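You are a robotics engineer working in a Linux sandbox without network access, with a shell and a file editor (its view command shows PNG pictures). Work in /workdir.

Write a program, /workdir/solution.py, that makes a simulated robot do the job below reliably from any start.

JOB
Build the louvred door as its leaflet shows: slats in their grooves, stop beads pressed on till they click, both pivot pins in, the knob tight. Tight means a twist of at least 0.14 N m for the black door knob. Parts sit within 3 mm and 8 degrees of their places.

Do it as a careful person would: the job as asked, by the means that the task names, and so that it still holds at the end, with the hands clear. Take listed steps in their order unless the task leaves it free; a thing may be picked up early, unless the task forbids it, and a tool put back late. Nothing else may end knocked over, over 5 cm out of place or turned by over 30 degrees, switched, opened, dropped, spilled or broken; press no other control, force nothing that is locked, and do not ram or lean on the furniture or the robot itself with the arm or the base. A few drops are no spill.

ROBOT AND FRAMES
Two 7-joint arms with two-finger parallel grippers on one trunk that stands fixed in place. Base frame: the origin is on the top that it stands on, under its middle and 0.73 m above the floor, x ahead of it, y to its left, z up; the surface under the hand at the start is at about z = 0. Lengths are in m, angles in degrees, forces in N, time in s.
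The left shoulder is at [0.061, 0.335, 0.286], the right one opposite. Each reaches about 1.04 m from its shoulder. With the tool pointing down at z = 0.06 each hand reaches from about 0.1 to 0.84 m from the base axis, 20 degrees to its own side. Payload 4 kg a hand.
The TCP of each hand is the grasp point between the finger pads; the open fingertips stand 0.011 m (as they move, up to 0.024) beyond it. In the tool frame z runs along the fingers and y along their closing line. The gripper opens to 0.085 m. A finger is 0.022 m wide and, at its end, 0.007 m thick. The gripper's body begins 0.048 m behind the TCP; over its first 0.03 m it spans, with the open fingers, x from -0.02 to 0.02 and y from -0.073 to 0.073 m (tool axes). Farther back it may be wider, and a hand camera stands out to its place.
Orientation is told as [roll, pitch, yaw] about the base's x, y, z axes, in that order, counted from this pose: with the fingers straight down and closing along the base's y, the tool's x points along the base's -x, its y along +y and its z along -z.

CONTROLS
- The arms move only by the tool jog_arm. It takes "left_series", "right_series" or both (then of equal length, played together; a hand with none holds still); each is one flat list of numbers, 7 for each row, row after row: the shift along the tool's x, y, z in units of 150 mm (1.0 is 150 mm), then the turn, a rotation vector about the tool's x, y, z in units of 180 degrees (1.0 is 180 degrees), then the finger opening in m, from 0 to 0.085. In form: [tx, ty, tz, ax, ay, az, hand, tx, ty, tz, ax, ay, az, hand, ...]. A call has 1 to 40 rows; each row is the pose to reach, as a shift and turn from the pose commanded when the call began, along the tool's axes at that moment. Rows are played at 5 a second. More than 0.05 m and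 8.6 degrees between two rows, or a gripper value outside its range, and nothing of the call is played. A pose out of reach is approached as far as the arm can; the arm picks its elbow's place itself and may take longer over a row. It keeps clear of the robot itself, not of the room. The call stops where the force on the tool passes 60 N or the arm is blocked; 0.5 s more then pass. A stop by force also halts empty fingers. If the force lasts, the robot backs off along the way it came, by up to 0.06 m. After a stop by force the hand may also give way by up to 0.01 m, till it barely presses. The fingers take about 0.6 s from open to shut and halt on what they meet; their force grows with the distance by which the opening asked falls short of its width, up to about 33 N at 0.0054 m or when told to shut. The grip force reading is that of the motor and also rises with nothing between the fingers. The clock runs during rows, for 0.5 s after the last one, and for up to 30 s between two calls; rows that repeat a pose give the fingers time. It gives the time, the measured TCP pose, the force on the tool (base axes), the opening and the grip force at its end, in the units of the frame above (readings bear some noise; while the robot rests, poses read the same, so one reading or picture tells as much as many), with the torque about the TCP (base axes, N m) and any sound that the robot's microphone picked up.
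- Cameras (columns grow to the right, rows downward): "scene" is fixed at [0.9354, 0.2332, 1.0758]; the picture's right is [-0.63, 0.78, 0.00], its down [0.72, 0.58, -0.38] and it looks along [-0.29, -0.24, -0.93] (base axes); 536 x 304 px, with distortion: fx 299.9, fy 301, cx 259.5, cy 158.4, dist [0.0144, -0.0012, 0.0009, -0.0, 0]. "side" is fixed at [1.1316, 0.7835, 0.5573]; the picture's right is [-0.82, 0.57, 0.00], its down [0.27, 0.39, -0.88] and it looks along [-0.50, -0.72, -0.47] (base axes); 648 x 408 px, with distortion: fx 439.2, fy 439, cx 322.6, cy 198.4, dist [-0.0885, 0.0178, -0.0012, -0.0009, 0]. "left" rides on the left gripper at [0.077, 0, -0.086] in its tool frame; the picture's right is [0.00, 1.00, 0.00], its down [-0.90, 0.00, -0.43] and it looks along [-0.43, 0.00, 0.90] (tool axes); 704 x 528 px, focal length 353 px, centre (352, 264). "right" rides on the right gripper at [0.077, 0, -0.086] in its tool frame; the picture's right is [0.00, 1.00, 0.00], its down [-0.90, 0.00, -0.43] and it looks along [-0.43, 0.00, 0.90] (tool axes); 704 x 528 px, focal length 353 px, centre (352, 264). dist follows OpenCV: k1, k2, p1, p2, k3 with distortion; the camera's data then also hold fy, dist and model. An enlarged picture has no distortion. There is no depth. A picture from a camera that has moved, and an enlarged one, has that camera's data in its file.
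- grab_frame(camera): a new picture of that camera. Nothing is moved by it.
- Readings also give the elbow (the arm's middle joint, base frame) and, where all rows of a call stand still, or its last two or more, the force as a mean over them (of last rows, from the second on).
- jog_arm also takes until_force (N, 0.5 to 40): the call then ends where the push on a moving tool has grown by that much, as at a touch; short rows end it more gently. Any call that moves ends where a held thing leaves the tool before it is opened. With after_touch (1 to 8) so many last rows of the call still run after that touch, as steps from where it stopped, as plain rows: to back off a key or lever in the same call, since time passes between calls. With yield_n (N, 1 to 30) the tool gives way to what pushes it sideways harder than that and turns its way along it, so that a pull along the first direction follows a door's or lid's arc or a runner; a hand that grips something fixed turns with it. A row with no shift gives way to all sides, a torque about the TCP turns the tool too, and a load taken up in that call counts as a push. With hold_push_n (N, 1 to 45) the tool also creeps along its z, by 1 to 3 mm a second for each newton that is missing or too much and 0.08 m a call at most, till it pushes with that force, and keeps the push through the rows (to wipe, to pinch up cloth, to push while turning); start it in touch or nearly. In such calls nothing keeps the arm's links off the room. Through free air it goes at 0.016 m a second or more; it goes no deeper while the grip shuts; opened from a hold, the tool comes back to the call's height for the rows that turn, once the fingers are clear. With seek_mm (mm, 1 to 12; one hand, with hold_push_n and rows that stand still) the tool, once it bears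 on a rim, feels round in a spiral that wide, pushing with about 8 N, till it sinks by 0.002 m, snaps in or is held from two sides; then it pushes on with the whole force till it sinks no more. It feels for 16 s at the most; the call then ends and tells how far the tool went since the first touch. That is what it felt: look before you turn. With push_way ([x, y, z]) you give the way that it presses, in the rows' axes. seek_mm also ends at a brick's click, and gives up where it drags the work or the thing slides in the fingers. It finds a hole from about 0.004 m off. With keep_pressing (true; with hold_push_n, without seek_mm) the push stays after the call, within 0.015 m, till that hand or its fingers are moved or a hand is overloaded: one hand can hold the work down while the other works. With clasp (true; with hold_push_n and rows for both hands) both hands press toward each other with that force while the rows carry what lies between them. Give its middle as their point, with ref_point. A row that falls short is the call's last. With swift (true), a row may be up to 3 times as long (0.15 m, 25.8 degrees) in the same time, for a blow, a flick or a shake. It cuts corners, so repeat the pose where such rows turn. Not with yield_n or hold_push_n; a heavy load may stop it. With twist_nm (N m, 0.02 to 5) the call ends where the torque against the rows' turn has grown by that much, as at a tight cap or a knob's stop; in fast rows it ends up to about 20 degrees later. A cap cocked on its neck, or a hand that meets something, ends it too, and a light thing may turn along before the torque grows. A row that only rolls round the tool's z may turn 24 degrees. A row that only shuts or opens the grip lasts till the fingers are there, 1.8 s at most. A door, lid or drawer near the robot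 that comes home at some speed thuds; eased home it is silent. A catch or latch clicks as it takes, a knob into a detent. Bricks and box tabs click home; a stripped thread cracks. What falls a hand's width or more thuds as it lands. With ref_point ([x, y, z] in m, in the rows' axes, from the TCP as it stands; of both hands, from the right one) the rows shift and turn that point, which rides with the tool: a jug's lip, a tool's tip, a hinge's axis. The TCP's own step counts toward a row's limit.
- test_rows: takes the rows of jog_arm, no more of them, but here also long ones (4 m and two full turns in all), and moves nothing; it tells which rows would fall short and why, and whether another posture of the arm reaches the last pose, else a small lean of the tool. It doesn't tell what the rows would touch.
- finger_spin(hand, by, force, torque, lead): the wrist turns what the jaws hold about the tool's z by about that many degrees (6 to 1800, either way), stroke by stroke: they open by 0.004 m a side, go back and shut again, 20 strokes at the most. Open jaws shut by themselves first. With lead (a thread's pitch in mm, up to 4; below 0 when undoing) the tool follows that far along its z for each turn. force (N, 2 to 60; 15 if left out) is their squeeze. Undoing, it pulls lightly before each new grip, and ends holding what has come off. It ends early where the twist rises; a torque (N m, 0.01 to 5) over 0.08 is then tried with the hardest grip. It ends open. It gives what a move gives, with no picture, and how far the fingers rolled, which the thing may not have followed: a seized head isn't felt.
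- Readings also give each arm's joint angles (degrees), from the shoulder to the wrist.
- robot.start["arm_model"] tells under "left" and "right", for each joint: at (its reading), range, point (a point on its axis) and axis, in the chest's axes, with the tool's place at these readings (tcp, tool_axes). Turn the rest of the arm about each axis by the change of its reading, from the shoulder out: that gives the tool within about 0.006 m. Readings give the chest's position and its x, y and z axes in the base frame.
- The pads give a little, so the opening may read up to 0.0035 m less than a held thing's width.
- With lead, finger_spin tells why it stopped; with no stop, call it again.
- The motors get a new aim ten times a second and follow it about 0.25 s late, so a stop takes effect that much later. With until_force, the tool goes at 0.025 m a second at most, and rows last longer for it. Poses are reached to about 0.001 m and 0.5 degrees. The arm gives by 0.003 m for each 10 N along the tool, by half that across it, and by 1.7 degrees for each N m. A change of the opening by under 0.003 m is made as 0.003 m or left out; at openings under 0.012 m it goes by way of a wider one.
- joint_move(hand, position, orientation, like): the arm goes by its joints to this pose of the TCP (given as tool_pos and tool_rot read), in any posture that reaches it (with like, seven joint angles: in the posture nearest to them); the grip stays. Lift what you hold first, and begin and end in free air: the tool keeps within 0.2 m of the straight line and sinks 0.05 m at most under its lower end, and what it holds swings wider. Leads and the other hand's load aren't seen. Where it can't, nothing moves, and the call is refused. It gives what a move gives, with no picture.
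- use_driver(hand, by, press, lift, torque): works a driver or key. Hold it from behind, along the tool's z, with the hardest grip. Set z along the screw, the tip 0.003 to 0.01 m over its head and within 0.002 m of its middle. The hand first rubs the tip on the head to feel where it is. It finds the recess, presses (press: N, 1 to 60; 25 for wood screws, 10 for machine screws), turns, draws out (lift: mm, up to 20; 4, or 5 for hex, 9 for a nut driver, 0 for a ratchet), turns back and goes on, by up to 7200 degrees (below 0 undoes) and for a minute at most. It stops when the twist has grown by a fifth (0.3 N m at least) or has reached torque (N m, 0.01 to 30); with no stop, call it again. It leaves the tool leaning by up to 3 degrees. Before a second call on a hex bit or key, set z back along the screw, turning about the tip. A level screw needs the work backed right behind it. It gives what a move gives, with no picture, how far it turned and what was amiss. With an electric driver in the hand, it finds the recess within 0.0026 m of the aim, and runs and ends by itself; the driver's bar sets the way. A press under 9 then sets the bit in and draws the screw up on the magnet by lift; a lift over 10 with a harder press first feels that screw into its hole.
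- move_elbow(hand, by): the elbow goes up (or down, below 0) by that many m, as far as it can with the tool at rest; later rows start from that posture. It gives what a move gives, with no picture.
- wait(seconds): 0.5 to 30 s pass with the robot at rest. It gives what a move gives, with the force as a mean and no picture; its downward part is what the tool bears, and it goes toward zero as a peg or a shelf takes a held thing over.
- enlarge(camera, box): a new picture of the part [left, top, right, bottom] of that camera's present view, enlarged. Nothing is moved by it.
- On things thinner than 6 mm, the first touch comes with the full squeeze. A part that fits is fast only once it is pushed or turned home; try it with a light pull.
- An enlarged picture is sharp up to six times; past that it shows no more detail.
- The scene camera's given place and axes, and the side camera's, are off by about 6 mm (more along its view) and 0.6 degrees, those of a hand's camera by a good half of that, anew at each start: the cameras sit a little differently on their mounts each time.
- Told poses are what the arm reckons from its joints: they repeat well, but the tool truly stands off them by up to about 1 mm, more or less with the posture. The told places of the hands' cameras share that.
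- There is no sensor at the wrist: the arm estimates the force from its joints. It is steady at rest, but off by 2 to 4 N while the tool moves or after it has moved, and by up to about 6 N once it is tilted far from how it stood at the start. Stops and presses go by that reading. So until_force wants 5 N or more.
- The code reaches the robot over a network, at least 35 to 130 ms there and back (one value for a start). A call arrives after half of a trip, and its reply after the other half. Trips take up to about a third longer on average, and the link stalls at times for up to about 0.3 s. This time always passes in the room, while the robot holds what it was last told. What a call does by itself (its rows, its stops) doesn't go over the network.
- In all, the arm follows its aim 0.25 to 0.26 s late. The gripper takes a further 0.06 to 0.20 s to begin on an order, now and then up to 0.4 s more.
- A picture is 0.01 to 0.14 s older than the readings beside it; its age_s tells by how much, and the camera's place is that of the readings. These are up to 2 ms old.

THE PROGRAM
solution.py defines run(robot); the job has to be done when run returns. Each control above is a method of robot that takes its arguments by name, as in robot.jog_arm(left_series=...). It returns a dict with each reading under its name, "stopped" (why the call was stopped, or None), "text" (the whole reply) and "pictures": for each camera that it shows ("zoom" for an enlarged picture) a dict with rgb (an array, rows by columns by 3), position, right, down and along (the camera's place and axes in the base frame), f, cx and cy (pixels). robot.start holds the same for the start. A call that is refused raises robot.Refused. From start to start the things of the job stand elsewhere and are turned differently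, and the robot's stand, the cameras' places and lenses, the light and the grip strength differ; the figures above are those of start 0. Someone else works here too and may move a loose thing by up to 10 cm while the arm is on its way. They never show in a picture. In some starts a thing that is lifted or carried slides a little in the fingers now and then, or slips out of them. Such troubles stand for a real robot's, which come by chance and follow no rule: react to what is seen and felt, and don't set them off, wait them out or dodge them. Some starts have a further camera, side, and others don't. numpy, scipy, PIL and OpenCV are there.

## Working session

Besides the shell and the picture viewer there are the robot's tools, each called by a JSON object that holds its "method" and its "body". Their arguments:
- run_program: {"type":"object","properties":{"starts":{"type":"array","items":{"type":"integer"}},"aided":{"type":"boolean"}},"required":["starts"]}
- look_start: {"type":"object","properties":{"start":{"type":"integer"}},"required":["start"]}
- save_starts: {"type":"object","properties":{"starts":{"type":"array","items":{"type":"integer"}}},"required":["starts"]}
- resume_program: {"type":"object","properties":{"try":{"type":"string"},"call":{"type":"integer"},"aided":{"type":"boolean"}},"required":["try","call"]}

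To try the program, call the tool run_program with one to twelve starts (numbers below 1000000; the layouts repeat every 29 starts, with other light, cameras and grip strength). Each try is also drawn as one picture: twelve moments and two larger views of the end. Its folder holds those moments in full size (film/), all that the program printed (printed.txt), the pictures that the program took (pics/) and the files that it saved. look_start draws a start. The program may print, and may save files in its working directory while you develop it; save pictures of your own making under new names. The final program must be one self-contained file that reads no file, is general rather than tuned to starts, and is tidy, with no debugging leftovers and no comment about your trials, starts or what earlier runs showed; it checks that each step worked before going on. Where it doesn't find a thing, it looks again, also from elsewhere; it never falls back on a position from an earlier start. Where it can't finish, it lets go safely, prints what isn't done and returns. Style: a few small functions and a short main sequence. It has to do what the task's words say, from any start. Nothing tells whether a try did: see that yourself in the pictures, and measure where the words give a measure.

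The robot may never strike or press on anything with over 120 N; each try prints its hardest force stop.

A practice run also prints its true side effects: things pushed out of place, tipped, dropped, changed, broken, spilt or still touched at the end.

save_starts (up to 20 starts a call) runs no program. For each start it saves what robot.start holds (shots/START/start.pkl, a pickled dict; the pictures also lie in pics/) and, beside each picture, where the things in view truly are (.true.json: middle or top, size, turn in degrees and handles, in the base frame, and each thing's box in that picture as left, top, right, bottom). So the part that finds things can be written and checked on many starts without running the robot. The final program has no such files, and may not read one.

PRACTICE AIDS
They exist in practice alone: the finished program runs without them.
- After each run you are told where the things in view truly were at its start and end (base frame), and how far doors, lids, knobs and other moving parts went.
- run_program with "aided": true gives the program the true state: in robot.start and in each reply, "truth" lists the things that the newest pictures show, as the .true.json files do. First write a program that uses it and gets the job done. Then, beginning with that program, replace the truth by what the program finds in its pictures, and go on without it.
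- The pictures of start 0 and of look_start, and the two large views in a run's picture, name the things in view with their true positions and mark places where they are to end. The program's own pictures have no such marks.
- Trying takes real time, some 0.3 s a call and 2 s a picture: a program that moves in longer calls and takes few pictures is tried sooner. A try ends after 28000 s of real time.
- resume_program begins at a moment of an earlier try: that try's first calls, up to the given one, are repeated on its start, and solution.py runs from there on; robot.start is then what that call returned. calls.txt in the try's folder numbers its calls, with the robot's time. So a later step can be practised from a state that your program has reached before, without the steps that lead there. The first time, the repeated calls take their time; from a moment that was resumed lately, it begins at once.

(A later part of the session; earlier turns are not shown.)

```bash
cd /workdir; cat dev/final.py; cat dev/p1_core.py
```

```text
import glob,re,ast
src=''.join(open(f).read() for f in sorted(glob.glob('/workdir/dev/p[1-9]_*.py')))
lines=[l for l in src.splitlines() if not re.match(r'\s*(log|save|keep)\(',l) and '# DEV' not in l]
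out='\n'.join(lines).rstrip()+'\n'
ast.parse(out); exec(out,{})
open('/workdir/solution.py','w').write(out); print(len(lines),'lines; longest',max(map(len,lines)))
"""Builds the louvred door: slats, stop beads, pivot pins and knob, in the leaflet's order.

Lengths are in mm and angles in degrees. A pose is a 4 x 4 matrix. A hand's pose is that of
the point between its shut fingertips. Parts are found by fitting their outlines to pictures.
"""
from dataclasses import dataclass
from itertools import product

import cv2
import numpy as np
from numpy.linalg import inv, norm
from scipy.ndimage import map_coordinates
from scipy.spatial.transform import Rotation

X, Y, Z = np.eye(3)


class Trouble(Exception):
    """A step did not work."""


# ---------------------------------------------------------------- poses

def shift(x=0.0, y=0.0, z=0.0):
    pose = np.eye(4)
    pose[:3, 3] = x, y, z
    return pose


def turn(axis, angle=1.0):
    pose = np.eye(4)
    pose[:3, :3] = Rotation.from_rotvec(np.multiply(axis, angle), degrees=True).as_matrix()
    return pose


def nudge(six):
    """The pose of a shift and a rotation vector."""
    return shift(*six[:3]) @ turn(six[3:6])


def as_six(pose):
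    return np.r_[pose[:3, 3], Rotation.from_matrix(pose[:3, :3]).as_rotvec(degrees=True)]


def apply(pose, points):
    return np.asarray(points, float) @ pose[:3, :3].T + pose[:3, 3]


def at_height(pose, z):
    return shift(z=z - pose[2, 3]) @ pose


def down(yaw):
    """Fingers straight down; at yaw 0 they close along y with the camera on the near side."""
    return turn(Z, yaw) @ turn(Y, 180)


# ---------------------------------------------------------------- shapes, as lists of convex pieces

def box(xs, ys, zs):
    return np.array(list(product(xs, ys, zs)), float)


def lathe(*rings):
    """A round piece about z, from (radius, z) pairs."""
    angles = np.linspace(0, 2 * np.pi, 24, endpoint=False)
    return np.array([(r * np.cos(a), r * np.sin(a), z) for r, z in rings for a in angles])


def gripper_shape(opening):
    pieces = []
    for s in (-1, 1):
        pad = opening / 2
        pieces.append(np.vstack([box((-11, 11), (s * pad, s * (pad + 8)), [0]),
                                 box((-12, 12), (s * pad, s * (pad + 14)), [-38])]))
        pieces.append(np.vstack([box((-14, 14), (s * pad, s * (pad + 31)), [-38]),
                                 box((-20, 20), (s * min(pad, 8), s * 70), [-85])]))
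    return pieces


def placed(pose, shape):
    return [apply(pose, piece) for piece in shape]


# The door's axes: origin under its middle at table height, y along the stiles.
BOARD_TOP, DOOR_TOP, BAY_Y = 12, 60, 96
STILE_CUTS = np.linspace(-208, 208, 9)
DOOR = ([box((s * 71, s * 103), ys, (26, DOOR_TOP)) for s in (-1, 1) for ys in zip(STILE_CUTS, STILE_CUTS[1:])]
        + [box((-71, 71), (y - 16, y + 16), (26, DOOR_TOP)) for y in (-192, 0, 192)])
GROUND = [box((-900, 900), (-900, 900), (-90, 0)), box((-120, 220), (-420, 420), (-90, BOARD_TOP))]
HALF_JIG = ([box((-103, 103), (125, 155), (0, 26)), box((-30, 30), (208, 220), (0, 40)),
             box((-3, 3), (0, 3), (DOOR_TOP, 72))]
            + [box((97, 115), (y - 2, y + 2), (0, 29)) for y in (318, 353)]
            + [box((x - 5, x + 5), (241, 421), (0, 22)) for x in (-85, 25)]
            + [box((s * 103, s * 115), (125, 155), (0, 40)) for s in (-1, 1)]
            + [box((162, 198), (y - 4, y + 4), (0, 19)) for y in (85, 165, 280, 360)]
            + [box((x - 3, x + 3), (y - 3, y + 3), (DOOR_TOP, 69)) for x in (-83, 83) for y in (41, 151)])
FIXTURES = GROUND + DOOR + HALF_JIG + [piece * (1, -1, 1) for piece in HALF_JIG]
# The two pegs under a bead, in the axes of that bead when it is home.
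PEGS = [lathe((2.5, -5.5), (2.5, 2), (1.6, 3.5)) + x * X for x in (-55, 55)]


# ---------------------------------------------------------------- pictures

def camera_pose(picture):
    axes = np.array([picture[k] for k in ("right", "down", "along")], float).T
    pose = shift(*np.multiply(picture["position"], 1000))
    pose[:3, :3] = Rotation.from_matrix(axes).as_matrix()
    return pose


class View:
    """A picture with its camera's pose. `blockers` are pieces that hide whatever lies behind them."""

    def __init__(self, picture, pose=None, blockers=(), gain=1.0):
        self.rgb = cv2.GaussianBlur(np.float32(picture["rgb"] * np.asarray(gain)), (0, 0), 0.7)
        self.pose = camera_pose(picture) if pose is None else pose
        self.focal = np.array([picture["f"], picture.get("fy", picture["f"])])
        self.centre = np.array([picture["cx"], picture["cy"]]) - 0.5
        self.dist = np.array(picture.get("dist", np.zeros(5)), float)
        self.size = np.array(self.rgb.shape[1::-1])
        self.blockers = list(blockers)

    def project(self, points):
        """Pixels of points; NaN for those behind the camera."""
        q = apply(inv(self.pose), points)
        xy = q[..., :2] / np.where(q[..., 2:] > 5, q[..., 2:], np.nan)
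        k1, k2, _, _, k3 = self.dist
        r2 = np.minimum((xy ** 2).sum(-1, keepdims=True), 2.0)
        return xy * (1 + r2 * (k1 + r2 * (k2 + r2 * k3))) * self.focal + self.centre

    def colours(self, pixels):
        at = np.nan_to_num(np.moveaxis(pixels[..., ::-1], -1, 0), nan=-1.0)
        return np.stack([map_coordinates(self.rgb[..., c], at, order=1) for c in range(3)], -1)

    def shows(self, pixels, hidden_by=(), margin=2.0):
        """Which pixels lie in the picture, clear of the fingers and of further pieces."""
        clear = ((pixels > margin) & (pixels < self.size - 1 - margin)).all(-1)
        for piece in self.blockers + list(hidden_by):
            clear &= ~within(self.project(piece), pixels, margin)
        return clear


def hull(pixels):
    """Indices of the hull's corners, with each side's unit outward normal."""
    order = cv2.convexHull(pixels.astype(np.float32), returnPoints=False)[:, 0]
    sides = pixels[np.roll(order, -1)] - pixels[order]
    return order, sides[:, ::-1] * (1, -1) / (norm(sides, axis=1, keepdims=True) + 1e-9)


def within(corners, pixels, margin=0.0):
    corners = corners[np.isfinite(corners[:, 0])]
    if len(corners) < 3:
        return np.zeros(pixels.shape[:-1], bool)
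    order, normals = hull(corners)
    return (pixels @ normals.T - (corners[order] * normals).sum(1) < margin).all(-1)


def outline(view, shape, pose, spacing, hidden_by=()):
    """Points of a shape on its visible outline, and the outward normals in the picture."""
    corners = [view.project(apply(pose, piece)) for piece in shape]
    points, normals = [np.zeros((0, 3))], [np.zeros((0, 2))]
    for piece, pixels in zip(shape, corners):
        if np.isfinite(pixels).all():
            order, outward = hull(pixels)
            for a, b, normal in zip(order, np.roll(order, -1), outward):
                count = int(np.clip(np.ceil(norm(pixels[b] - pixels[a]) / spacing), 1, 120))
                points.append(piece[a] + np.outer((np.arange(count) + 0.5) / count, piece[b] - piece[a]))
                normals.append(np.tile(normal, (count, 1)))
    points, normals = np.vstack(points), np.vstack(normals)
    pixels = view.project(apply(pose, points))
    keep = view.shows(pixels, hidden_by, 3.0)
    for others in corners:
        keep &= ~within(others, pixels + 2 * normals)
    return points[keep], normals[keep]


def whiteness(rgb):
    return rgb[..., 2]


def greenness(rgb):
    return rgb @ np.float32([-1.5, 3, -1.5])


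def woodiness(rgb):
    return 2 * (rgb[..., 0] - rgb[..., 2])


def greyness(rgb):
    return 200 * rgb[..., 2] / (rgb[..., 0] + 10)


def darkness(rgb):
    return rgb[..., 2] - 2.5 * rgb[..., 0]


def colour_names(rgb):
    """For colours balanced so that the door is white."""
    red, green, blue = rgb.T
    return np.select([red > 1.34 * blue, green < 76, green > 1.04 * red], ["wood", "black", "green"], "white")


def edge_offsets(view, pixels, normals, reach, tint):
    """How far along each normal the tint falls most steeply."""
    steps = np.arange(-reach - 1, reach + 1.01, 0.5)
    line = pixels[:, None] + steps[:, None] * normals[:, None]
    aside = normals[:, None, ::-1] * (1, -1)
    rgb = sum(view.colours(line + k * aside) for k in (-1, 0, 1)) / 3
    fall = tint(rgb[:, :-2]) - tint(rgb[:, 2:])
    steps = steps[1:-1]
    middle = fall[:, 1:-1]
    peaks = (middle >= fall[:, :-2]) & (middle > fall[:, 2:]) & (middle > 3.5)
    score = peaks * np.sqrt(np.abs(middle)) * np.exp(-0.5 * (steps[1:-1] / reach) ** 2)
    best, rows = score.argmax(1) + 1, np.arange(len(pixels))
    a, b, c = (fall[rows, best + k] for k in (-1, 0, 1))
    offsets = steps[best] + 0.25 * (a - c) / np.minimum(a - 2 * b + c, -1e-6)
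    return np.where(score.max(1) > 0, offsets, np.nan)


def fit(views, shape, place, spread, reaches, tint, spacing=8, hidden_by=()):
    """Finds the numbers for which the shape at place(numbers) fits the edges in the views.

    `spread` is how large each number may be, `reaches` the search widths in pixels, round by
    round. Returns the numbers and the share of the outline that lies on an edge.
    """
    spread = np.array(spread, float)
    numbers = np.zeros(len(spread))
    for reach in reaches:
        pose, seen, total = place(numbers), [], 0
        for view in views:
            points, normals = outline(view, shape, pose, spacing, hidden_by)
            pixels = view.project(apply(pose, points))
            offsets = edge_offsets(view, pixels, normals, reach, tint) if len(points) else np.zeros(0)
            found = np.isfinite(offsets)
            seen.append((view, points[found], normals[found], ((pixels * normals).sum(1) + offsets)[found]))
            total += len(points)

        def gaps(scaled):
            pose = place(scaled * spread)
            return np.nan_to_num(np.concatenate([(view.project(apply(pose, points)) * normals).sum(1) - goal
                                                 for view, points, normals, goal in seen]))

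        scaled = numbers / spread
        slopes = np.column_stack([gaps(scaled + step) - gaps(scaled - step)
                                  for step in 0.01 * np.eye(len(spread))]) / 0.02
        gap, change, noise = gaps(scaled), np.zeros(len(spread)), max(0.4, reach / 4)
        for _ in range(15):
            weighted = slopes.T / (noise ** 2 + (gap + slopes @ change) ** 2)
            change = -np.linalg.solve(weighted @ slopes + np.eye(len(spread)), weighted @ gap + scaled)
        numbers = (scaled + change) * spread
    return numbers, (np.abs(gaps(scaled + change)) < max(1.0, reaches[-1] / 2.5)).sum() / max(total, 12)


def locate(views, shape, guess, spread, reaches, tint, **options):
    """The pose of a shape near a guess (`spread`: six numbers in its own axes), and the fit's share."""
    fits = [fit(views, shape, lambda six: guess @ nudge(six), spread, reaches[first:], tint, **options)
            for first in range(max(1, len(reaches) - 2))]
    numbers, share = max(fits, key=lambda result: result[1] - 0.01 * norm(result[0] / spread) ** 2)
    return guess @ nudge(numbers), share


def colours_at(views, points):
    """The colours of those of the points that the views show."""
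    return np.vstack([view.colours(pixels)[view.shows(pixels)] for view in views for pixels in [view.project(points)]])


def plan_view(view, origin, z, xs, ys):
    """The picture laid out on a level plane; rows run along x. Also tells what is in view."""
    pixels = view.project(apply(origin, box(xs, ys, [z]))).reshape(len(xs), len(ys), 2)
    return view.colours(pixels), view.shows(pixels)


# ---------------------------------------------------------------- hands

FINGERTIP = shift(z=24.3)
WRIST, EASY_REACH = 333.8, 715
OPEN = 85
POSTURE = [-30, 25, -25, 85, 10, 75, 5]


class Hand:
    """One arm with its gripper and camera.

    `sign` is 1 on the left and -1 on the right, `door` the door's pose as this arm reckons it
    and `rest` the pose in which it can put down what it holds.
    """

    def __init__(self, robot, side, kit):
        self.robot, self.side, self.sign, self.kit = robot, side, 1 if side == "left" else -1, kit
        self.other = self.door = self.rest = None
        chest = np.array(robot.start["chest axes"]).T
        joint = robot.start["arm_model"][side]["point"][1]
        self.shoulder = 1000 * (robot.start["chest position"] + chest @ joint)
        self.grip, self.heard, self.gain = OPEN, "", 1.0
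        self.read(robot.start)
        self.lens = inv(self.pose) @ camera_pose(robot.start["pictures"][side])

    def read(self, reply):
        self.reply = reply
        told = shift(*np.multiply(reply[self.side + "_tool_pos"], 1000))
        roll, pitch, yaw = reply[self.side + "_tool_rot"]
        self.pose = told @ turn(Z, yaw) @ turn(Y, pitch) @ turn(X, roll) @ down(0) @ FINGERTIP
        self.opening = 1000 * reply[self.side + "_width"]
        self.force = np.array(reply[self.side + "_force"])
        self.heard += " ".join(line for line in reply.get("text", "").splitlines() if line.startswith("heard"))
        return reply

    def strain(self, pose):
        """How far beyond its easy reach the arm has to stretch."""
        return max(0.0, norm(apply(pose, -WRIST * Z) - self.shoulder) - EASY_REACH)

    def reaches(self, pose):
        return self.strain(pose) == 0

    def move(self, *way, step=45, **options):
        """Goes through poses. A number in the way sets the opening, None waits for a row."""
        rows, last = [], self.pose @ inv(FINGERTIP)
        base = last
        for goal in way:
            if np.ndim(goal) == 0:
                self.grip = self.grip if goal is None else goal
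                rows.append((last, self.grip))
                continue
            six = as_six(inv(last) @ goal @ inv(FINGERTIP))
            count = max(1, int(np.ceil(max(norm(six[:3]) / step, norm(six[3:]) / 8))))
            rows += [(last @ nudge(six * (i + 1) / count), self.grip) for i in range(count)]
            last = rows[-1][0]
        for first in range(0, len(rows), 40):
            series = [np.r_[as_six(inv(base) @ pose) / np.repeat([150, 180], 3), grip / 1000]
                      for pose, grip in rows[first:first + 40]]
            base = rows[first:first + 40][-1][0]
            reply = self.robot.jog_arm(**{self.side + "_series": np.ravel(series).tolist()}, **options)
            if self.read(reply)["stopped"]:
                break
        return self.reply

    def go(self, *way, **options):
        """A move through free air, which has to arrive."""
        goal = [pose for pose in way if np.ndim(pose)][-1]
        for _ in range(3):
            if self.move(*way, None, **options)["stopped"]:
                raise Trouble(f"the {self.side} hand was stopped: {self.reply['stopped']}")
            miss = as_six(inv(goal) @ self.pose)
            if norm(miss[:3]) < 2.5 and norm(miss[3:]) < 1.2:
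                return
            way = [goal]
        raise Trouble(f"the {self.side} hand fell short of its goal")

    def press(self, way, force, rows=10, **options):
        """Creeps along a direction until it pushes with this force."""
        way = self.pose[:3, :3].T @ way
        return self.move(*[None] * rows, hold_push_n=force, push_way=way.tolist(), **options)

    def unwind(self, pose):
        """Goes to a pose with the hand turned outward and the elbow up, well inside the joints' ranges."""
        tcp = pose @ inv(FINGERTIP)
        angles = Rotation.from_matrix((pose @ inv(down(0)))[:3, :3]).as_euler("xyz", degrees=True)
        self.read(self.robot.joint_move(hand=self.side, position=(tcp[:3, 3] / 1000).tolist(),
                                        orientation=angles.tolist(), like=POSTURE))

    def raise_elbow(self):
        """The elbow sinks sideways as the hand turns to and fro; it has to stay above the leaflet."""
        if abs(self.reply[self.side + "_joint angles"][2]) > 25:
            before = self.reply[self.side + "_joint angles"]  # DEV
            self.read(self.robot.move_elbow(hand=self.side, by=0.3))
            log('elbow', before, self.reply[self.side + "_joint angles"], self.reply['time'])

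    def swing(self, pose):
        """A wide turn through free air, in stages so that the elbow stays up."""
        start, six = self.pose, as_six(inv(self.pose) @ pose)
        stages = 1 + int(norm(six[3:]) / 35)
        for stage in range(stages):
            self.go(start @ nudge(six * (stage + 1) / stages))
            log('swing', self.side, self.reply[self.side + "_joint angles"], self.reply[self.side + "_elbow"])
            self.raise_elbow()

    def risen(self, z):
        return at_height(self.pose, max(self.pose[2, 3], z))

    def lift(self, z=140):
        """Goes straight up, then turns to the usual attitude."""
        self.go(self.risen(min(z, 95)))
        self.swing(leaning(self, shift(*self.risen(z)[:3, 3]) @ down(180), 0))

    def holds(self):
        return self.grip == 0 and self.opening > 3

    def look(self):
        picture = self.robot.grab_frame(camera=self.side)["pictures"][self.side]
        fingers = [piece for hand in (self, self.other) for piece in placed(hand.pose, gripper_shape(hand.opening))]
        return View(picture, self.pose @ self.lens, fingers, self.gain)


# ---------------------------------------------------------------- finding the door

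def spot_door(view):
    """The best match of the white frame in a picture of the table: (score, pose)."""
    xs, ys = np.arange(250, 950, 4.0), np.arange(-560, 560, 4.0)
    x, y = np.abs(np.meshgrid(np.arange(-124, 125, 4), np.arange(-228, 229, 4), indexing="ij"))
    frame = np.float32((x < 103) & (y < 208) & ((x > 71) | (y > 176) | (y < 16)))
    matches = []
    for yaw in range(-30, 31, 3):
        rgb, seen = plan_view(view, turn(Z, yaw), DOOR_TOP, xs, ys)
        scores = cv2.matchTemplate(whiteness(rgb), frame, cv2.TM_CCOEFF_NORMED)
        scores *= cv2.matchTemplate(np.float32(seen), frame / frame.sum(), cv2.TM_CCORR) > 0.7
        i, j = np.unravel_index(scores.argmax(), scores.shape)
        matches.append((scores[i, j], turn(Z, yaw) @ shift(xs[i] + 124, ys[j] + 228)))
    return max(matches, key=lambda match: match[0])


def find_door(robot, hands):
    """Roughly where the door lies: by the scene camera or else by a hand's camera from above."""
    for hand in hands:
        hand.unwind(shift(480, hand.sign * 450, 330) @ down(180))
    score, door = spot_door(View(robot.grab_frame(camera="scene")["pictures"]["scene"]))
    for hand in hands:
        if score < 0.55:
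            aside = hand.pose
            hand.go(shift(480, hand.sign * 60, 380) @ turn(Y, -25) @ down(180))
            score, door = spot_door(hand.look())
            hand.go(aside)
    if score < 0.55:
        raise Trouble("the door frame is not to be seen")
    return door


def leaning(hand, pose, headroom=45):
    """The pose, leant back about the door's length by as much as the arm's reach needs."""
    for lean in range(0, 45, 2):
        leant = shift(*pose[:3, 3]) @ turn(hand.door[:3, 1], -lean) @ shift(*-pose[:3, 3]) @ pose
        if hand.reaches(shift(z=headroom) @ leant):
            return leant
    raise Trouble(f"a place is out of the {hand.side} arm's reach")


def calibrate(hand, door):
    """Views the bare frame from several sides to learn where it lies, how the camera sits and its colour cast."""
    s, views, hand.door = hand.sign, [], door
    for pose in (shift(20, s * 220, 170) @ down(180),
                 shift(0, s * 150, 170) @ down(s * 90),
                 shift(0, s * 20, 130) @ turn(Y, -30) @ down(180),
                 shift(0, s * 40, 170) @ down(s * 270),
                 shift(0, s * 110, 130) @ turn(X, -s * 35) @ down(180)):
        pose = leaning(hand, door @ pose, 0)
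        hand.raise_elbow()
        hand.go(at_height(pose, 190), pose, None)
        views.append(hand.look())
    save('calib_' + hand.side, {str(i): v for i, v in enumerate(views)} | dict(door=door))
    door, _ = locate(views, DOOR, door, (20, 20, 5, 0.01, 0.01, 4), (30, 20, 12), whiteness, spacing=20)
    told = [view.pose for view in views]

    def place(numbers):
        for view, pose in zip(views, told):
            view.pose = pose @ nudge(numbers[3:])
        return at_height(door, 0) @ shift(*numbers[:2]) @ turn(Z, numbers[2])

    numbers, share = fit(views, DOOR, place, (5, 5, 1, 4, 4, 8, 0.5, 0.5, 0.5), (20, 12, 6, 3, 2), whiteness, spacing=12)
    if share < 0.5:
        raise Trouble(f"the {hand.side} camera does not see the frame clearly")
    hand.lens, hand.door = hand.lens @ nudge(numbers[3:]), place(numbers)
    stiles = apply(hand.door, box((-95, 95), range(-190, 191, 20), [DOOR_TOP]))
    hand.gain = 220 / np.median(colours_at(views, stiles), axis=0)
    log(hand.side, 'mount', numbers[3:], 'door', as_six(hand.door), share)


def sight_door(hand, views, hidden_by=(), reaches=(10, 5, 2)):
    """The door's pose by pictures close to the work, where the arm's errors are the same."""
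    hidden_by = fitted_pieces(hand) + list(hidden_by)
    spread = np.array([1.5, 1.5, 0.4, 0.02, 0.02, 0.1]) * (reaches[0] / 10, reaches[0] / 10, 1, 1, 1, reaches[0] / 10)
    door, share = locate(views, DOOR, hand.door, spread, reaches, whiteness, hidden_by=hidden_by)
    log('door', as_six(inv(hand.door) @ door), share)
    if share < 0.55 or abs(door[2, 3]) > 1.5:
        return hand.door
    if share > 0.7 and norm(door[:2, 3] - hand.door[:2, 3]) > 2.5:
        yaw = as_six(inv(hand.door) @ door)[5]
        moved = shift(*door[:2, 3]) @ turn(Z, yaw) @ shift(*-hand.door[:2, 3])
        hand.door, hand.other.door = moved @ hand.door, moved @ hand.other.door
    return door


def park(hand):
    pose = hand.door @ shift(-40, hand.sign * 420, 220) @ down(180)
    try:
        hand.lift()
        hand.go(OPEN, pose)
        wound = np.abs(np.subtract(hand.reply[hand.side + "_joint angles"], POSTURE))[3:].max() > 70
    except Trouble:
        hand.move(hand.risen(220))
        wound = True
    log('park', hand.side, hand.reply[hand.side + "_joint angles"], wound)
    if wound:
        hand.unwind(at_height(pose, 300))
```

```bash
cd /workdir; cat dev/p2_parts.py
```

```text
# ---------------------------------------------------------------- the parts and their places

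@dataclass(eq=False)
class Kind:
    """A kind of part. In its own axes the fingers usually come from +z and close along y."""
    name: str
    shape: list
    colour: str
    tint: object
    patch: tuple    # its length and width, seen from above
    lies: list      # ways in which it may lie on the table
    turns: list     # turns that leave it looking the same
    grips: list     # (hand's pose, cost) for taking it up wherever it lies


AWKWARD = 20    # the cost from which a grip is a last resort


def grip_at(x, z, lean=0):
    return shift(x, 0, z) @ turn(Y, -lean) @ down(180)


def strip_grips(width, height):
    """Grips across a long strip: square to its faces if that can be, else at a slant."""
    grips = []
    for roll, x, lean in product(range(0, 180, 15), (0, -25, 25, -50, 50), (0, -12, 12, -24, 24)):
        top = (width * abs(np.sin(np.radians(roll))) + height * abs(np.cos(np.radians(roll)))) / 2
        square = roll % 90 == 0
        for rank, z in enumerate([top - 12, -top - 2, 1.2 - top][0 if square and top > 8 else 1:]):
            cost = AWKWARD * (not square) + abs(x) / 10 + abs(lean) / 4 + 2 * rank
            grips += [(turn(X, roll) @ shift(y=y) @ grip_at(x, z + abs(lean) / 6, lean), cost + 2 * abs(y))
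                      for y in ((0, -3.5, 3.5) if square else (0,))]
    return grips


FLIPS = [np.eye(4), turn(X, 180), turn(Y, 180), turn(Z, 180)]
SLAT = Kind("slat", [np.vstack([box((-77, 77), (-3, 3), (-14.5, 14.5)), box((-77, 77), (-1.5, 1.5), (-16, 16))])],
            "white", whiteness, (154, 32), [turn(X, roll) for roll in (50, 90, 130)], FLIPS, strip_grips(6, 32))
BEAD = Kind("stop bead", [box((-78, 78), (-12, 12), (-5.5, 5.5))],
            "green", greenness, (156, 24), [turn(X, roll) for roll in (0, 60, 120)], FLIPS,
            strip_grips(24, 11) + [(turn(X, roll) @ grip_at(x, 0.3), 14) for roll in (-10, 10) for x in (0, -30, 30)])
# The pin's x runs from the middle of its collar to the tip of its plug.
PIN = Kind("pivot pin", placed(turn(Y, 90), [lathe((5, 2), (5, 24.5), (3.8, 26)), lathe((9, -2), (9, 2)),
                                             lathe((5, -2), (5, -19), (4, -20))]),
           "white", greyness, (44, 17), [turn(Z, yaw) @ turn(Y, dip) for yaw in (0, 180) for dip in (-20, 12)],
           [turn(X, roll) for roll in range(0, 360, 15)],
           [(shift(x) @ turn(Z, yaw) @ grip_at(0, z, lean), yaw / 90 + abs(lean) / 4 + abs(x + 1.5) / 2 + z + 6)
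            for x, z, yaw, lean in product((-1.5, -8, -14), (-6, -2.5), (0, 180), (0, -12, 12, -24, 24))])
# The knob's z runs from its stem to its crown.
KNOB = Kind("knob", [lathe((9, -2), (16, 2.5), (16, 12), (12, 16)), lathe((9, -16), (9, -2))],
            "black", darkness, (34, 32),
            FLIPS[:2] + [turn(Z, yaw) @ turn(Y, tilt) for yaw in range(0, 360, 45) for tilt in (70, 90)],
            [turn(Z, yaw) for yaw in range(0, 360, 15)],
            [(grip_at(0, 7, lean) @ shift(z=depth), AWKWARD * (lean > 66) + abs(lean) / 3 + cost)
             for lean in range(-36, 127, 6) for depth, cost in ((10, 0), (8, 5), (5, 25))]
            + [(turn(X, 180) @ grip_at(0, 6 + lean / 8, lean), 10) for lean in range(0, 43, 6)])


@dataclass(eq=False)
class Spot:
    """A place for a part, in the door's axes, on the side of the hand with this sign."""
    kind: Kind
    sign: int
    pose: np.ndarray
    in_door: bool
    filled: bool


def lay_out_kit():
    kit = [Spot(KNOB, 0, shift(z=DOOR_TOP + 16), True, False)]
    for s in (1, -1):
        inward = turn(Z, -s * 90)
        pairs = [(SLAT, shift(-30, s * (256 + 30 * k), 28),
                  shift(0, s * BAY_Y + (k - 2.5) * 23.86, 43.3) @ turn(X, -38)) for k in range(6)]
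        pairs += [(BEAD, shift(180, s * y, 24.5) @ inward, shift(x, s * BAY_Y, 65.5) @ inward)
                  for y, x in ((125, -83), (320, 83))]
        pairs += [(PIN, shift(106, s * 337, 29) @ inward, shift(90.5, s * 210, 43) @ inward)]
        for kind, rack, home in pairs:
            kit += [Spot(kind, s, rack, False, True), Spot(kind, s, home, True, False)]
    return kit


def spots(hand, kind):
    return [spot for spot in hand.kit if spot.kind is kind and spot.sign in (0, hand.sign)]


def fitted_pieces(hand):
    return [piece for spot in hand.kit if spot.in_door and spot.filled
            for piece in placed(hand.door @ spot.pose, spot.kind.shape)]


def spot_of(hand, kind, part):
    """The free spot at which a part lies, if any, and its offset from there."""
    for spot, turned in product(spots(hand, kind), kind.turns):
        offset = as_six(inv(hand.door @ spot.pose) @ part @ turned)
        play = 5 if spot.in_door or kind is PIN else 14
        if not spot.filled and norm(offset[:2]) < play and abs(offset[2]) < 4.5 and norm(offset[3:]) < 14:
            return spot, offset
    return None, None


# ---------------------------------------------------------------- searching for a part

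def look_around(hand, x, y):
    """Pictures of a place on the table from three sides."""
    views = []
    hand.lift()
    for yaw in (90, 180, 270):
        hand.go(OPEN, leaning(hand, hand.door @ shift(min(x, 200), y, 190) @ down(yaw), 0))
        views.append(hand.look())
        hand.raise_elbow()
    hand.lift()
    sight_door(hand, views, reaches=(30, 15, 6, 2))
    return views


def patches(view, door, kind):
    """Even patches of a part's colour and size, as poses on a level 30 mm above the table."""
    xs, ys = np.arange(-170.0, 450), np.arange(-620.0, 620)
    rgb, seen = plan_view(view, door, 30, xs, ys)
    tint = kind.tint(rgb)
    tint -= cv2.morphologyEx(tint, cv2.MORPH_GRADIENT, np.ones((3, 3)))
    found = []
    for level in np.linspace(*np.percentile(tint[seen], (50, 99.99)), 32)[3:]:
        for contour in cv2.findContours(np.uint8((tint > level) & seen), cv2.RETR_LIST, cv2.CHAIN_APPROX_SIMPLE)[0]:
            (j, i), sides, angle = cv2.minAreaRect(contour)
            length, width = np.sort(sides)[::-1] / kind.patch
            solid = cv2.contourArea(contour) > (0.35 if kind is PIN else 0.55) * sides[0] * sides[1]
            if 0.55 < length < 1.6 and 0.3 < width < 1.5 and solid:
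                pose = door @ shift(xs[0] + i, ys[0] + j, 30) @ turn(Z, 90 * (sides[0] > sides[1]) - angle)
                if all(norm(pose[:3, 3] - other[:3, 3]) > 6 for other in found):
                    found.append(pose)
    return found


def guesses(views, door, kind):
    """Poses in which a part could make one of the patches."""
    for view in views:
        for patch in patches(view, door, kind):
            ray = patch[:3, 3] - view.pose[:3, 3]
            for z, lie in product((18, 42, 66), kind.lies):
                yield shift(*ray * (z - 30) / ray[2]) @ patch @ lie


def distances(hand, points, fixtures, parts):
    """How far each point is from the nearest of some fixtures and of the parts at some spots."""
    solids = [(np.eye(4), piece) for piece in fixtures] + [(spot.pose, np.vstack(spot.kind.shape)) for spot in parts]
    nearest = np.full(len(points), np.inf)
    for pose, piece in solids:
        local = apply(inv(hand.door @ pose), points)
        nearest = np.minimum(nearest, np.maximum(piece.min(0) - local, local - piece.max(0)).max(1))
    return nearest


def can_lie(hand, kind, part):
    """Whether a part could rest like this: not sunk into the table and, for the knob, not afloat."""
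    points = apply(part, np.vstack(kind.shape))
    foot = np.r_[part[:2, 3], points[:, 2].min()]
    afloat = kind is KNOB and distances(hand, foot[None], FIXTURES, [s for s in hand.kit if s.filled])[0] > 7
    return distances(hand, points, GROUND, []).min() > -6 and part[2, 3] < 110 and not afloat


def lies_flat(hand, kind, part):
    """Whether it is a slat on its face on the table or the board."""
    return kind is SLAT and abs(part[2, 1]) > 0.985 and distances(hand, part[None, :3, 3], GROUND, [])[0] < 7


def levelled(hand, slat):
    """A slat that lies flat, without the error that pictures leave in its tilt and height."""
    height = distances(hand, slat[None, :3, 3], GROUND, [])[0]
    tilt = np.degrees(np.cross(slat[:3, 1] * np.sign(slat[2, 1]), Z))
    return shift(*slat[:3, 3] + (3 - height) * Z) @ turn(tilt) @ shift(*-slat[:3, 3]) @ slat


def likeness(hand, views, kind, part):
    """From 0 to 1: how much of a fitted outline has the part's colour, unless a known thing is there."""
    low, high = kind.shape[0].min(0), kind.shape[0].max(0)
    inside, whole = (apply(part, low + (high - low) * box(*[np.linspace(rim, 1 - rim, 6)] * 3)) for rim in (0.15, 0.03))
    colours = colours_at(views, inside)
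    if len(colours) < len(inside) or not can_lie(hand, kind, part):
        return 0.0
    if kind is PIN:
        plug, spindle = (colours_at(views, apply(part, box(end * np.arange(8, 17), (-2, 0, 2), [0]))) for end in (1, -1))
        if min(len(plug), len(spindle)) == 0 or np.median(spindle[:, 0]) > 0.75 * np.median(plug[:, 0]):
            return 0.0
        colours = np.vstack([colours, np.maximum(spindle, 1) * 200 / np.maximum(spindle[:, 1:2], 1)])
    alike = [spot for spot in hand.kit if spot.filled and spot.kind.colour == kind.colour]
    gaps = [distances(hand, whole + z * Z, DOOR if kind.colour == "white" else [], alike) for z in (0, 12, 24)]
    if np.mean(np.min(gaps, 0) < 4) > 0.65:
        return 0.0
    return np.mean(colour_names(colours) == kind.colour) * max(0.0, 1 - 4 * np.mean(gaps[0] < -0.5))


def find_in(hand, views, kind, middle):
    """The likeliest pose of a stray part near the middle of the pictures, with a score from 0 to 1."""
    def refined(candidates, reaches, spacing):
        fits = [locate(views, kind.shape, pose, spread, reaches, kind.tint, spacing=spacing)
                for pose in candidates if norm(pose[:2, 3] - middle[:2]) < 220]
        return sorted(((share * likeness(hand, views, kind, pose), pose) for pose, share in fits), key=lambda f: -f[0])

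    spread = {KNOB: (8, 8, 8, 10, 10, 0.01), PIN: (8, 8, 8, 0.01, 15, 10)}.get(kind, (8, 8, 8, 20, 8, 5))
    best = refined([hand.door @ spot.pose for spot in spots(hand, kind) if not spot.filled], (16, 7, 4, 2), 4)[:1]
    if not best or best[0][0] < 0.8:
        rough = refined(guesses(views, hand.door, kind), (14, 7), 10)[:10]
        best += refined([pose for _, pose in rough], (7, 4, 2, 2), 4)
    return max(best, key=lambda result: result[0], default=(0, None))


def search(hand, kind, places):
    """Looks round each of the places, given on the left of the door's axes, until the part is found."""
    for x, y in places:
        views = look_around(hand, x, hand.sign * y)
        save(f'search_{hand.reply["time"]:.0f}', {str(i): v for i, v in enumerate(views)} | dict(door=hand.door, kind=kind.name, side=hand.side, middle=apply(hand.door, (x, hand.sign * y, 0)), filled=[s.filled for s in hand.kit]))
        score, part = find_in(hand, views, kind, apply(hand.door, (x, hand.sign * y, 0)))
        log('search', kind.name, x, y, None if part is None else as_six(inv(hand.door) @ part), score)
        if score > (0.35 if kind is KNOB else 0.6):
            return levelled(hand, part) if lies_flat(hand, kind, part) else part
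    return None


# ---------------------------------------------------------------- taking a part up

def clearance(hand, pose, opening):
    """How far the fingers, the space between them and the camera stay from all that is in its place."""
    corners = np.array(gripper_shape(opening) + [box((-11, 11), (-opening / 3, opening / 3), (-38, 0)),
                                                 box((55, 100), (-25, 25), (-135, -105))])
    between = [w * corners[:, :, None] + (1 - w) * corners[:, None] for w in (0.17, 0.33, 0.5)]
    points = apply(pose, np.reshape(between, (-1, 3)))
    return distances(hand, points, FIXTURES, [spot for spot in hand.kit if spot.filled]).min()


def clear_of_leaflet(hand, pose):
    """The leaflet's stand slopes up from the jig toward the robot; the wrist has to stay off it."""
    x, _, z = apply(inv(hand.door) @ pose, -WRIST * Z)
    return x + z / 2 > -35


def jaw_gap(kind, grip):
    return np.ptp(apply(inv(grip), np.vstack(kind.shape))[:, 1]) + 11


def choose_grip(hand, kind, part, grips, steepest=48):
    """The best of the grips that is within reach and has room, or None."""
    options = []
    for (grip, cost), turned in product(grips, kind.turns):
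        pose = part @ turned @ grip
        tilt = np.degrees(np.arccos(np.clip(-pose[2, 2], -1, 1)))
        strain = hand.strain(at_height(pose, max(110, pose[2, 3] + 45)))
        if tilt < steepest and pose[0, 0] > -0.7 and strain < 13 and clear_of_leaflet(hand, pose):
            across = max(0, hand.sign * pose[1, 2])
            options.append((cost + tilt / 6 - 3 * pose[0, 0] + 6 * across + strain / 2, turned @ grip))
    best, chosen = np.inf, None
    for cost, grip in sorted(options, key=lambda option: option[0]):
        if cost < best:
            room = clearance(hand, part @ grip, jaw_gap(kind, grip))
            if room > 0.3 and cost + 3 * max(0, 4 - room) < best:
                best, chosen = cost + 3 * max(0, 4 - room), grip
    return chosen


def pick(hand, kind, part, grip):
    """Looks at a part from close by and grips it. Returns the part's pose in the hand, centred by the jaws."""
    near = part @ grip @ shift(z=-42)
    hand.go(hand.risen(110), jaw_gap(kind, grip), at_height(near, max(110, near[2, 3])), near)

    def place(n):
        return shift(*part[:3, 3] + n[:3]) @ turn(Z, n[3]) @ shift(*-part[:3, 3]) @ part @ turn(X, n[4])

    view = hand.look()
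    door = placed(hand.door, DOOR) if part[2, 3] < 30 else []
    numbers, share = fit([view], kind.shape, place, (3, 3, 0.4, 1.5, 1), (12, 6, 2), kind.tint, 4, door)
    log('pick', kind.name, numbers, share)
    save(f'pick_{hand.reply["time"]:.0f}', dict(view=view, part=part, found=place(numbers), kind=kind.name))
    if share < 0.45:
        raise Trouble(f"a {kind.name} is not where it was")
    part = place(numbers)
    goal = part @ grip
    hand.go(goal @ shift(z=-18))
    hand.move(goal, None, step=6, until_force=12)
    if norm(hand.pose[:3, 3] - goal[:3, 3]) > 3.5:
        raise Trouble(f"the fingers met something beside a {kind.name}")
    if lies_flat(hand, kind, part):
        hand.press(-Z, 6, 6)
    hand.move(0)
    log('grip', hand.opening, as_six(inv(goal) @ hand.pose))
    if not hand.holds():
        raise Trouble(f"the fingers missed a {kind.name}")
    hand.rest = hand.pose
    held = min((inv(hand.pose) @ part @ turned for turned in kind.turns), key=lambda held: held[1, 1] + held[2, 2])
    return shift(y=-held[1, 3]) @ held


def see_held(hand, kind, held, spread):
    """How a part sits in the fingers now, with the picture that shows it."""
    view = hand.look()
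    found, share = locate([view], kind.shape, hand.pose @ held, spread, (24, 12, 6, 2), kind.tint, spacing=4)
    log('held', kind.name, as_six(inv(hand.pose @ held) @ found), share, hand.opening)
    save(f'held_{hand.reply["time"]:.0f}', dict(view=view, pose=hand.pose, held=held, door=hand.door, kind=kind.name))
    if not hand.holds() or share < 0.5 or norm((inv(hand.pose @ held) @ found)[:3, 3]) > 7:
        raise Trouble(f"a {kind.name} slid in the fingers")
    return inv(hand.pose) @ found, view


def put_down(hand):
    hand.go(hand.risen(120), at_height(hand.rest, 120), shift(z=25) @ hand.rest)
    hand.move(shift(z=-2) @ hand.rest, step=4, until_force=8)
    hand.move(hand.opening + 12, None, None)


def take_over(hand, pose):
    """The other hand takes what this one holds, at a pose in which its fingers lie level."""
    helper = hand.other
    helper.go(pose @ shift(z=-45), pose, step=25)
    helper.move(0)
    log('taken', helper.opening, helper.force)
    if not helper.holds():
        raise Trouble("a part was lost between the hands")
    helper.rest = helper.door @ shift(0, helper.sign * BAY_Y, DOOR_TOP) @ down(180)
    hand.move(hand.opening + 24, None, None)
    hand.go(hand.pose @ shift(z=-70), step=25)


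def meeting(hand):
    """Where the hands meet: x points at the other hand. Also gives that hand's attitude there."""
    return shift(hand.door[0, 3] - 60, 0, 220) @ turn(Z, -hand.sign * 90), turn(Y, 90) @ down(0)


def regrip(hand, kind, held, grip):
    """Changes the grip on a strip while the other hand holds it by one end."""
    part, level = meeting(hand)
    end = shift(58) @ level
    rolls = [part, part @ turn(X, -hand.sign * 90)]

    def ease(choice):
        offer = choice[0] @ choice[1] @ inv(held)
        return hand.sign * (offer[1, 3] / 200 - offer[1, 2] / 2) - offer[2, 2]

    rolled, flip = max(product(rolls, FLIPS), key=ease)
    hand.other.move(50)
    hand.other.swing(rolled @ end @ shift(z=-130))
    hand.swing(rolled @ flip @ inv(held))
    take_over(hand, rolled @ end)
    hand.other.go(part @ end)
    hand.move(OPEN)
    views = []
    for pose in (leaning(hand, shift(*part[:3, 3] + 60 * Z) @ down(180), 0), part @ grip @ shift(z=-55)):
        hand.swing(pose)
        views.append(hand.look())
    found, share = locate(views, kind.shape, part, (4, 3, 3, 2, 3, 2), (24, 12, 6, 2), kind.tint, spacing=5)
    log('regrip', as_six(inv(part) @ found), share)
    save(f'regrip_{hand.reply["time"]:.0f}', {str(i): v for i, v in enumerate(views)} | dict(part=part, found=found, kind=kind.name))
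    held = pick(hand, kind, found, grip)
    hand.other.move(40, None, None)
    hand.other.go(hand.other.pose @ shift(z=-130))
    park(hand.other)
    hand.lift()
    return held


def draw_out(hand, pin):
    """A pin that has rolled under the door's end is drawn out before it is lifted."""
    points = apply(inv(hand.door) @ pin, np.vstack(PIN.shape))
    under = 211 - (hand.sign * points[:, 1]).min()
    if 0 < under < 25 and points[:, 0].min() < 103 and pin[2, 3] < 30:
        hand.go(shift(*hand.sign * under * hand.door[:3, 1] + Z) @ hand.pose, step=6)


def take_stray(hand, kind, part, loose_grip, grip):
    """Takes up a part that lies astray and brings it into the grip that its step needs."""
    held = pick(hand, kind, part, loose_grip)
    if kind is PIN:
        draw_out(hand, part)
    else:
        hand.rest = hand.door @ shift(-held[0, 3], hand.sign * BAY_Y, DOOR_TOP) @ down(180)
    hand.lift()
    across, along = abs(held[1, 1]), abs(held[1, 2])
    if kind is PIN or kind is BEAD and across > 0.9 or norm(as_six(held @ grip)) < 4:
        return held
    if max(across, along) < 0.99:
        raise Trouble(f"a {kind.name} has to be laid flat first")
    return regrip(hand, kind, held, grip)


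def fetch(hand, kind, grip, stray):
    """Takes up the stray part if there is room for the fingers, else the next one from the rack."""
    racks = [spot for spot in spots(hand, kind) if not spot.in_door]
    dearest = AWKWARD if any(spot.filled for spot in racks) else np.inf
    grips = [(grip, -15)] + [option for option in kind.grips if option[1] < dearest]
    loose_grip = None if stray is None else choose_grip(hand, kind, stray, grips)
    if loose_grip is not None:
        held = take_stray(hand, kind, stray, loose_grip, grip)
        empty = next(spot for spot in racks if not spot.filled)
        hand.rest = hand.door @ empty.pose @ inv(held)
        return held
    for spot in racks:
        if spot.filled:
            spot.filled, part = False, hand.door @ spot.pose
            return pick(hand, kind, part, inv(part) @ leaning(hand, part @ grip, 55))
    raise Trouble(f"a {kind.name} is lost or cannot be gripped")
```

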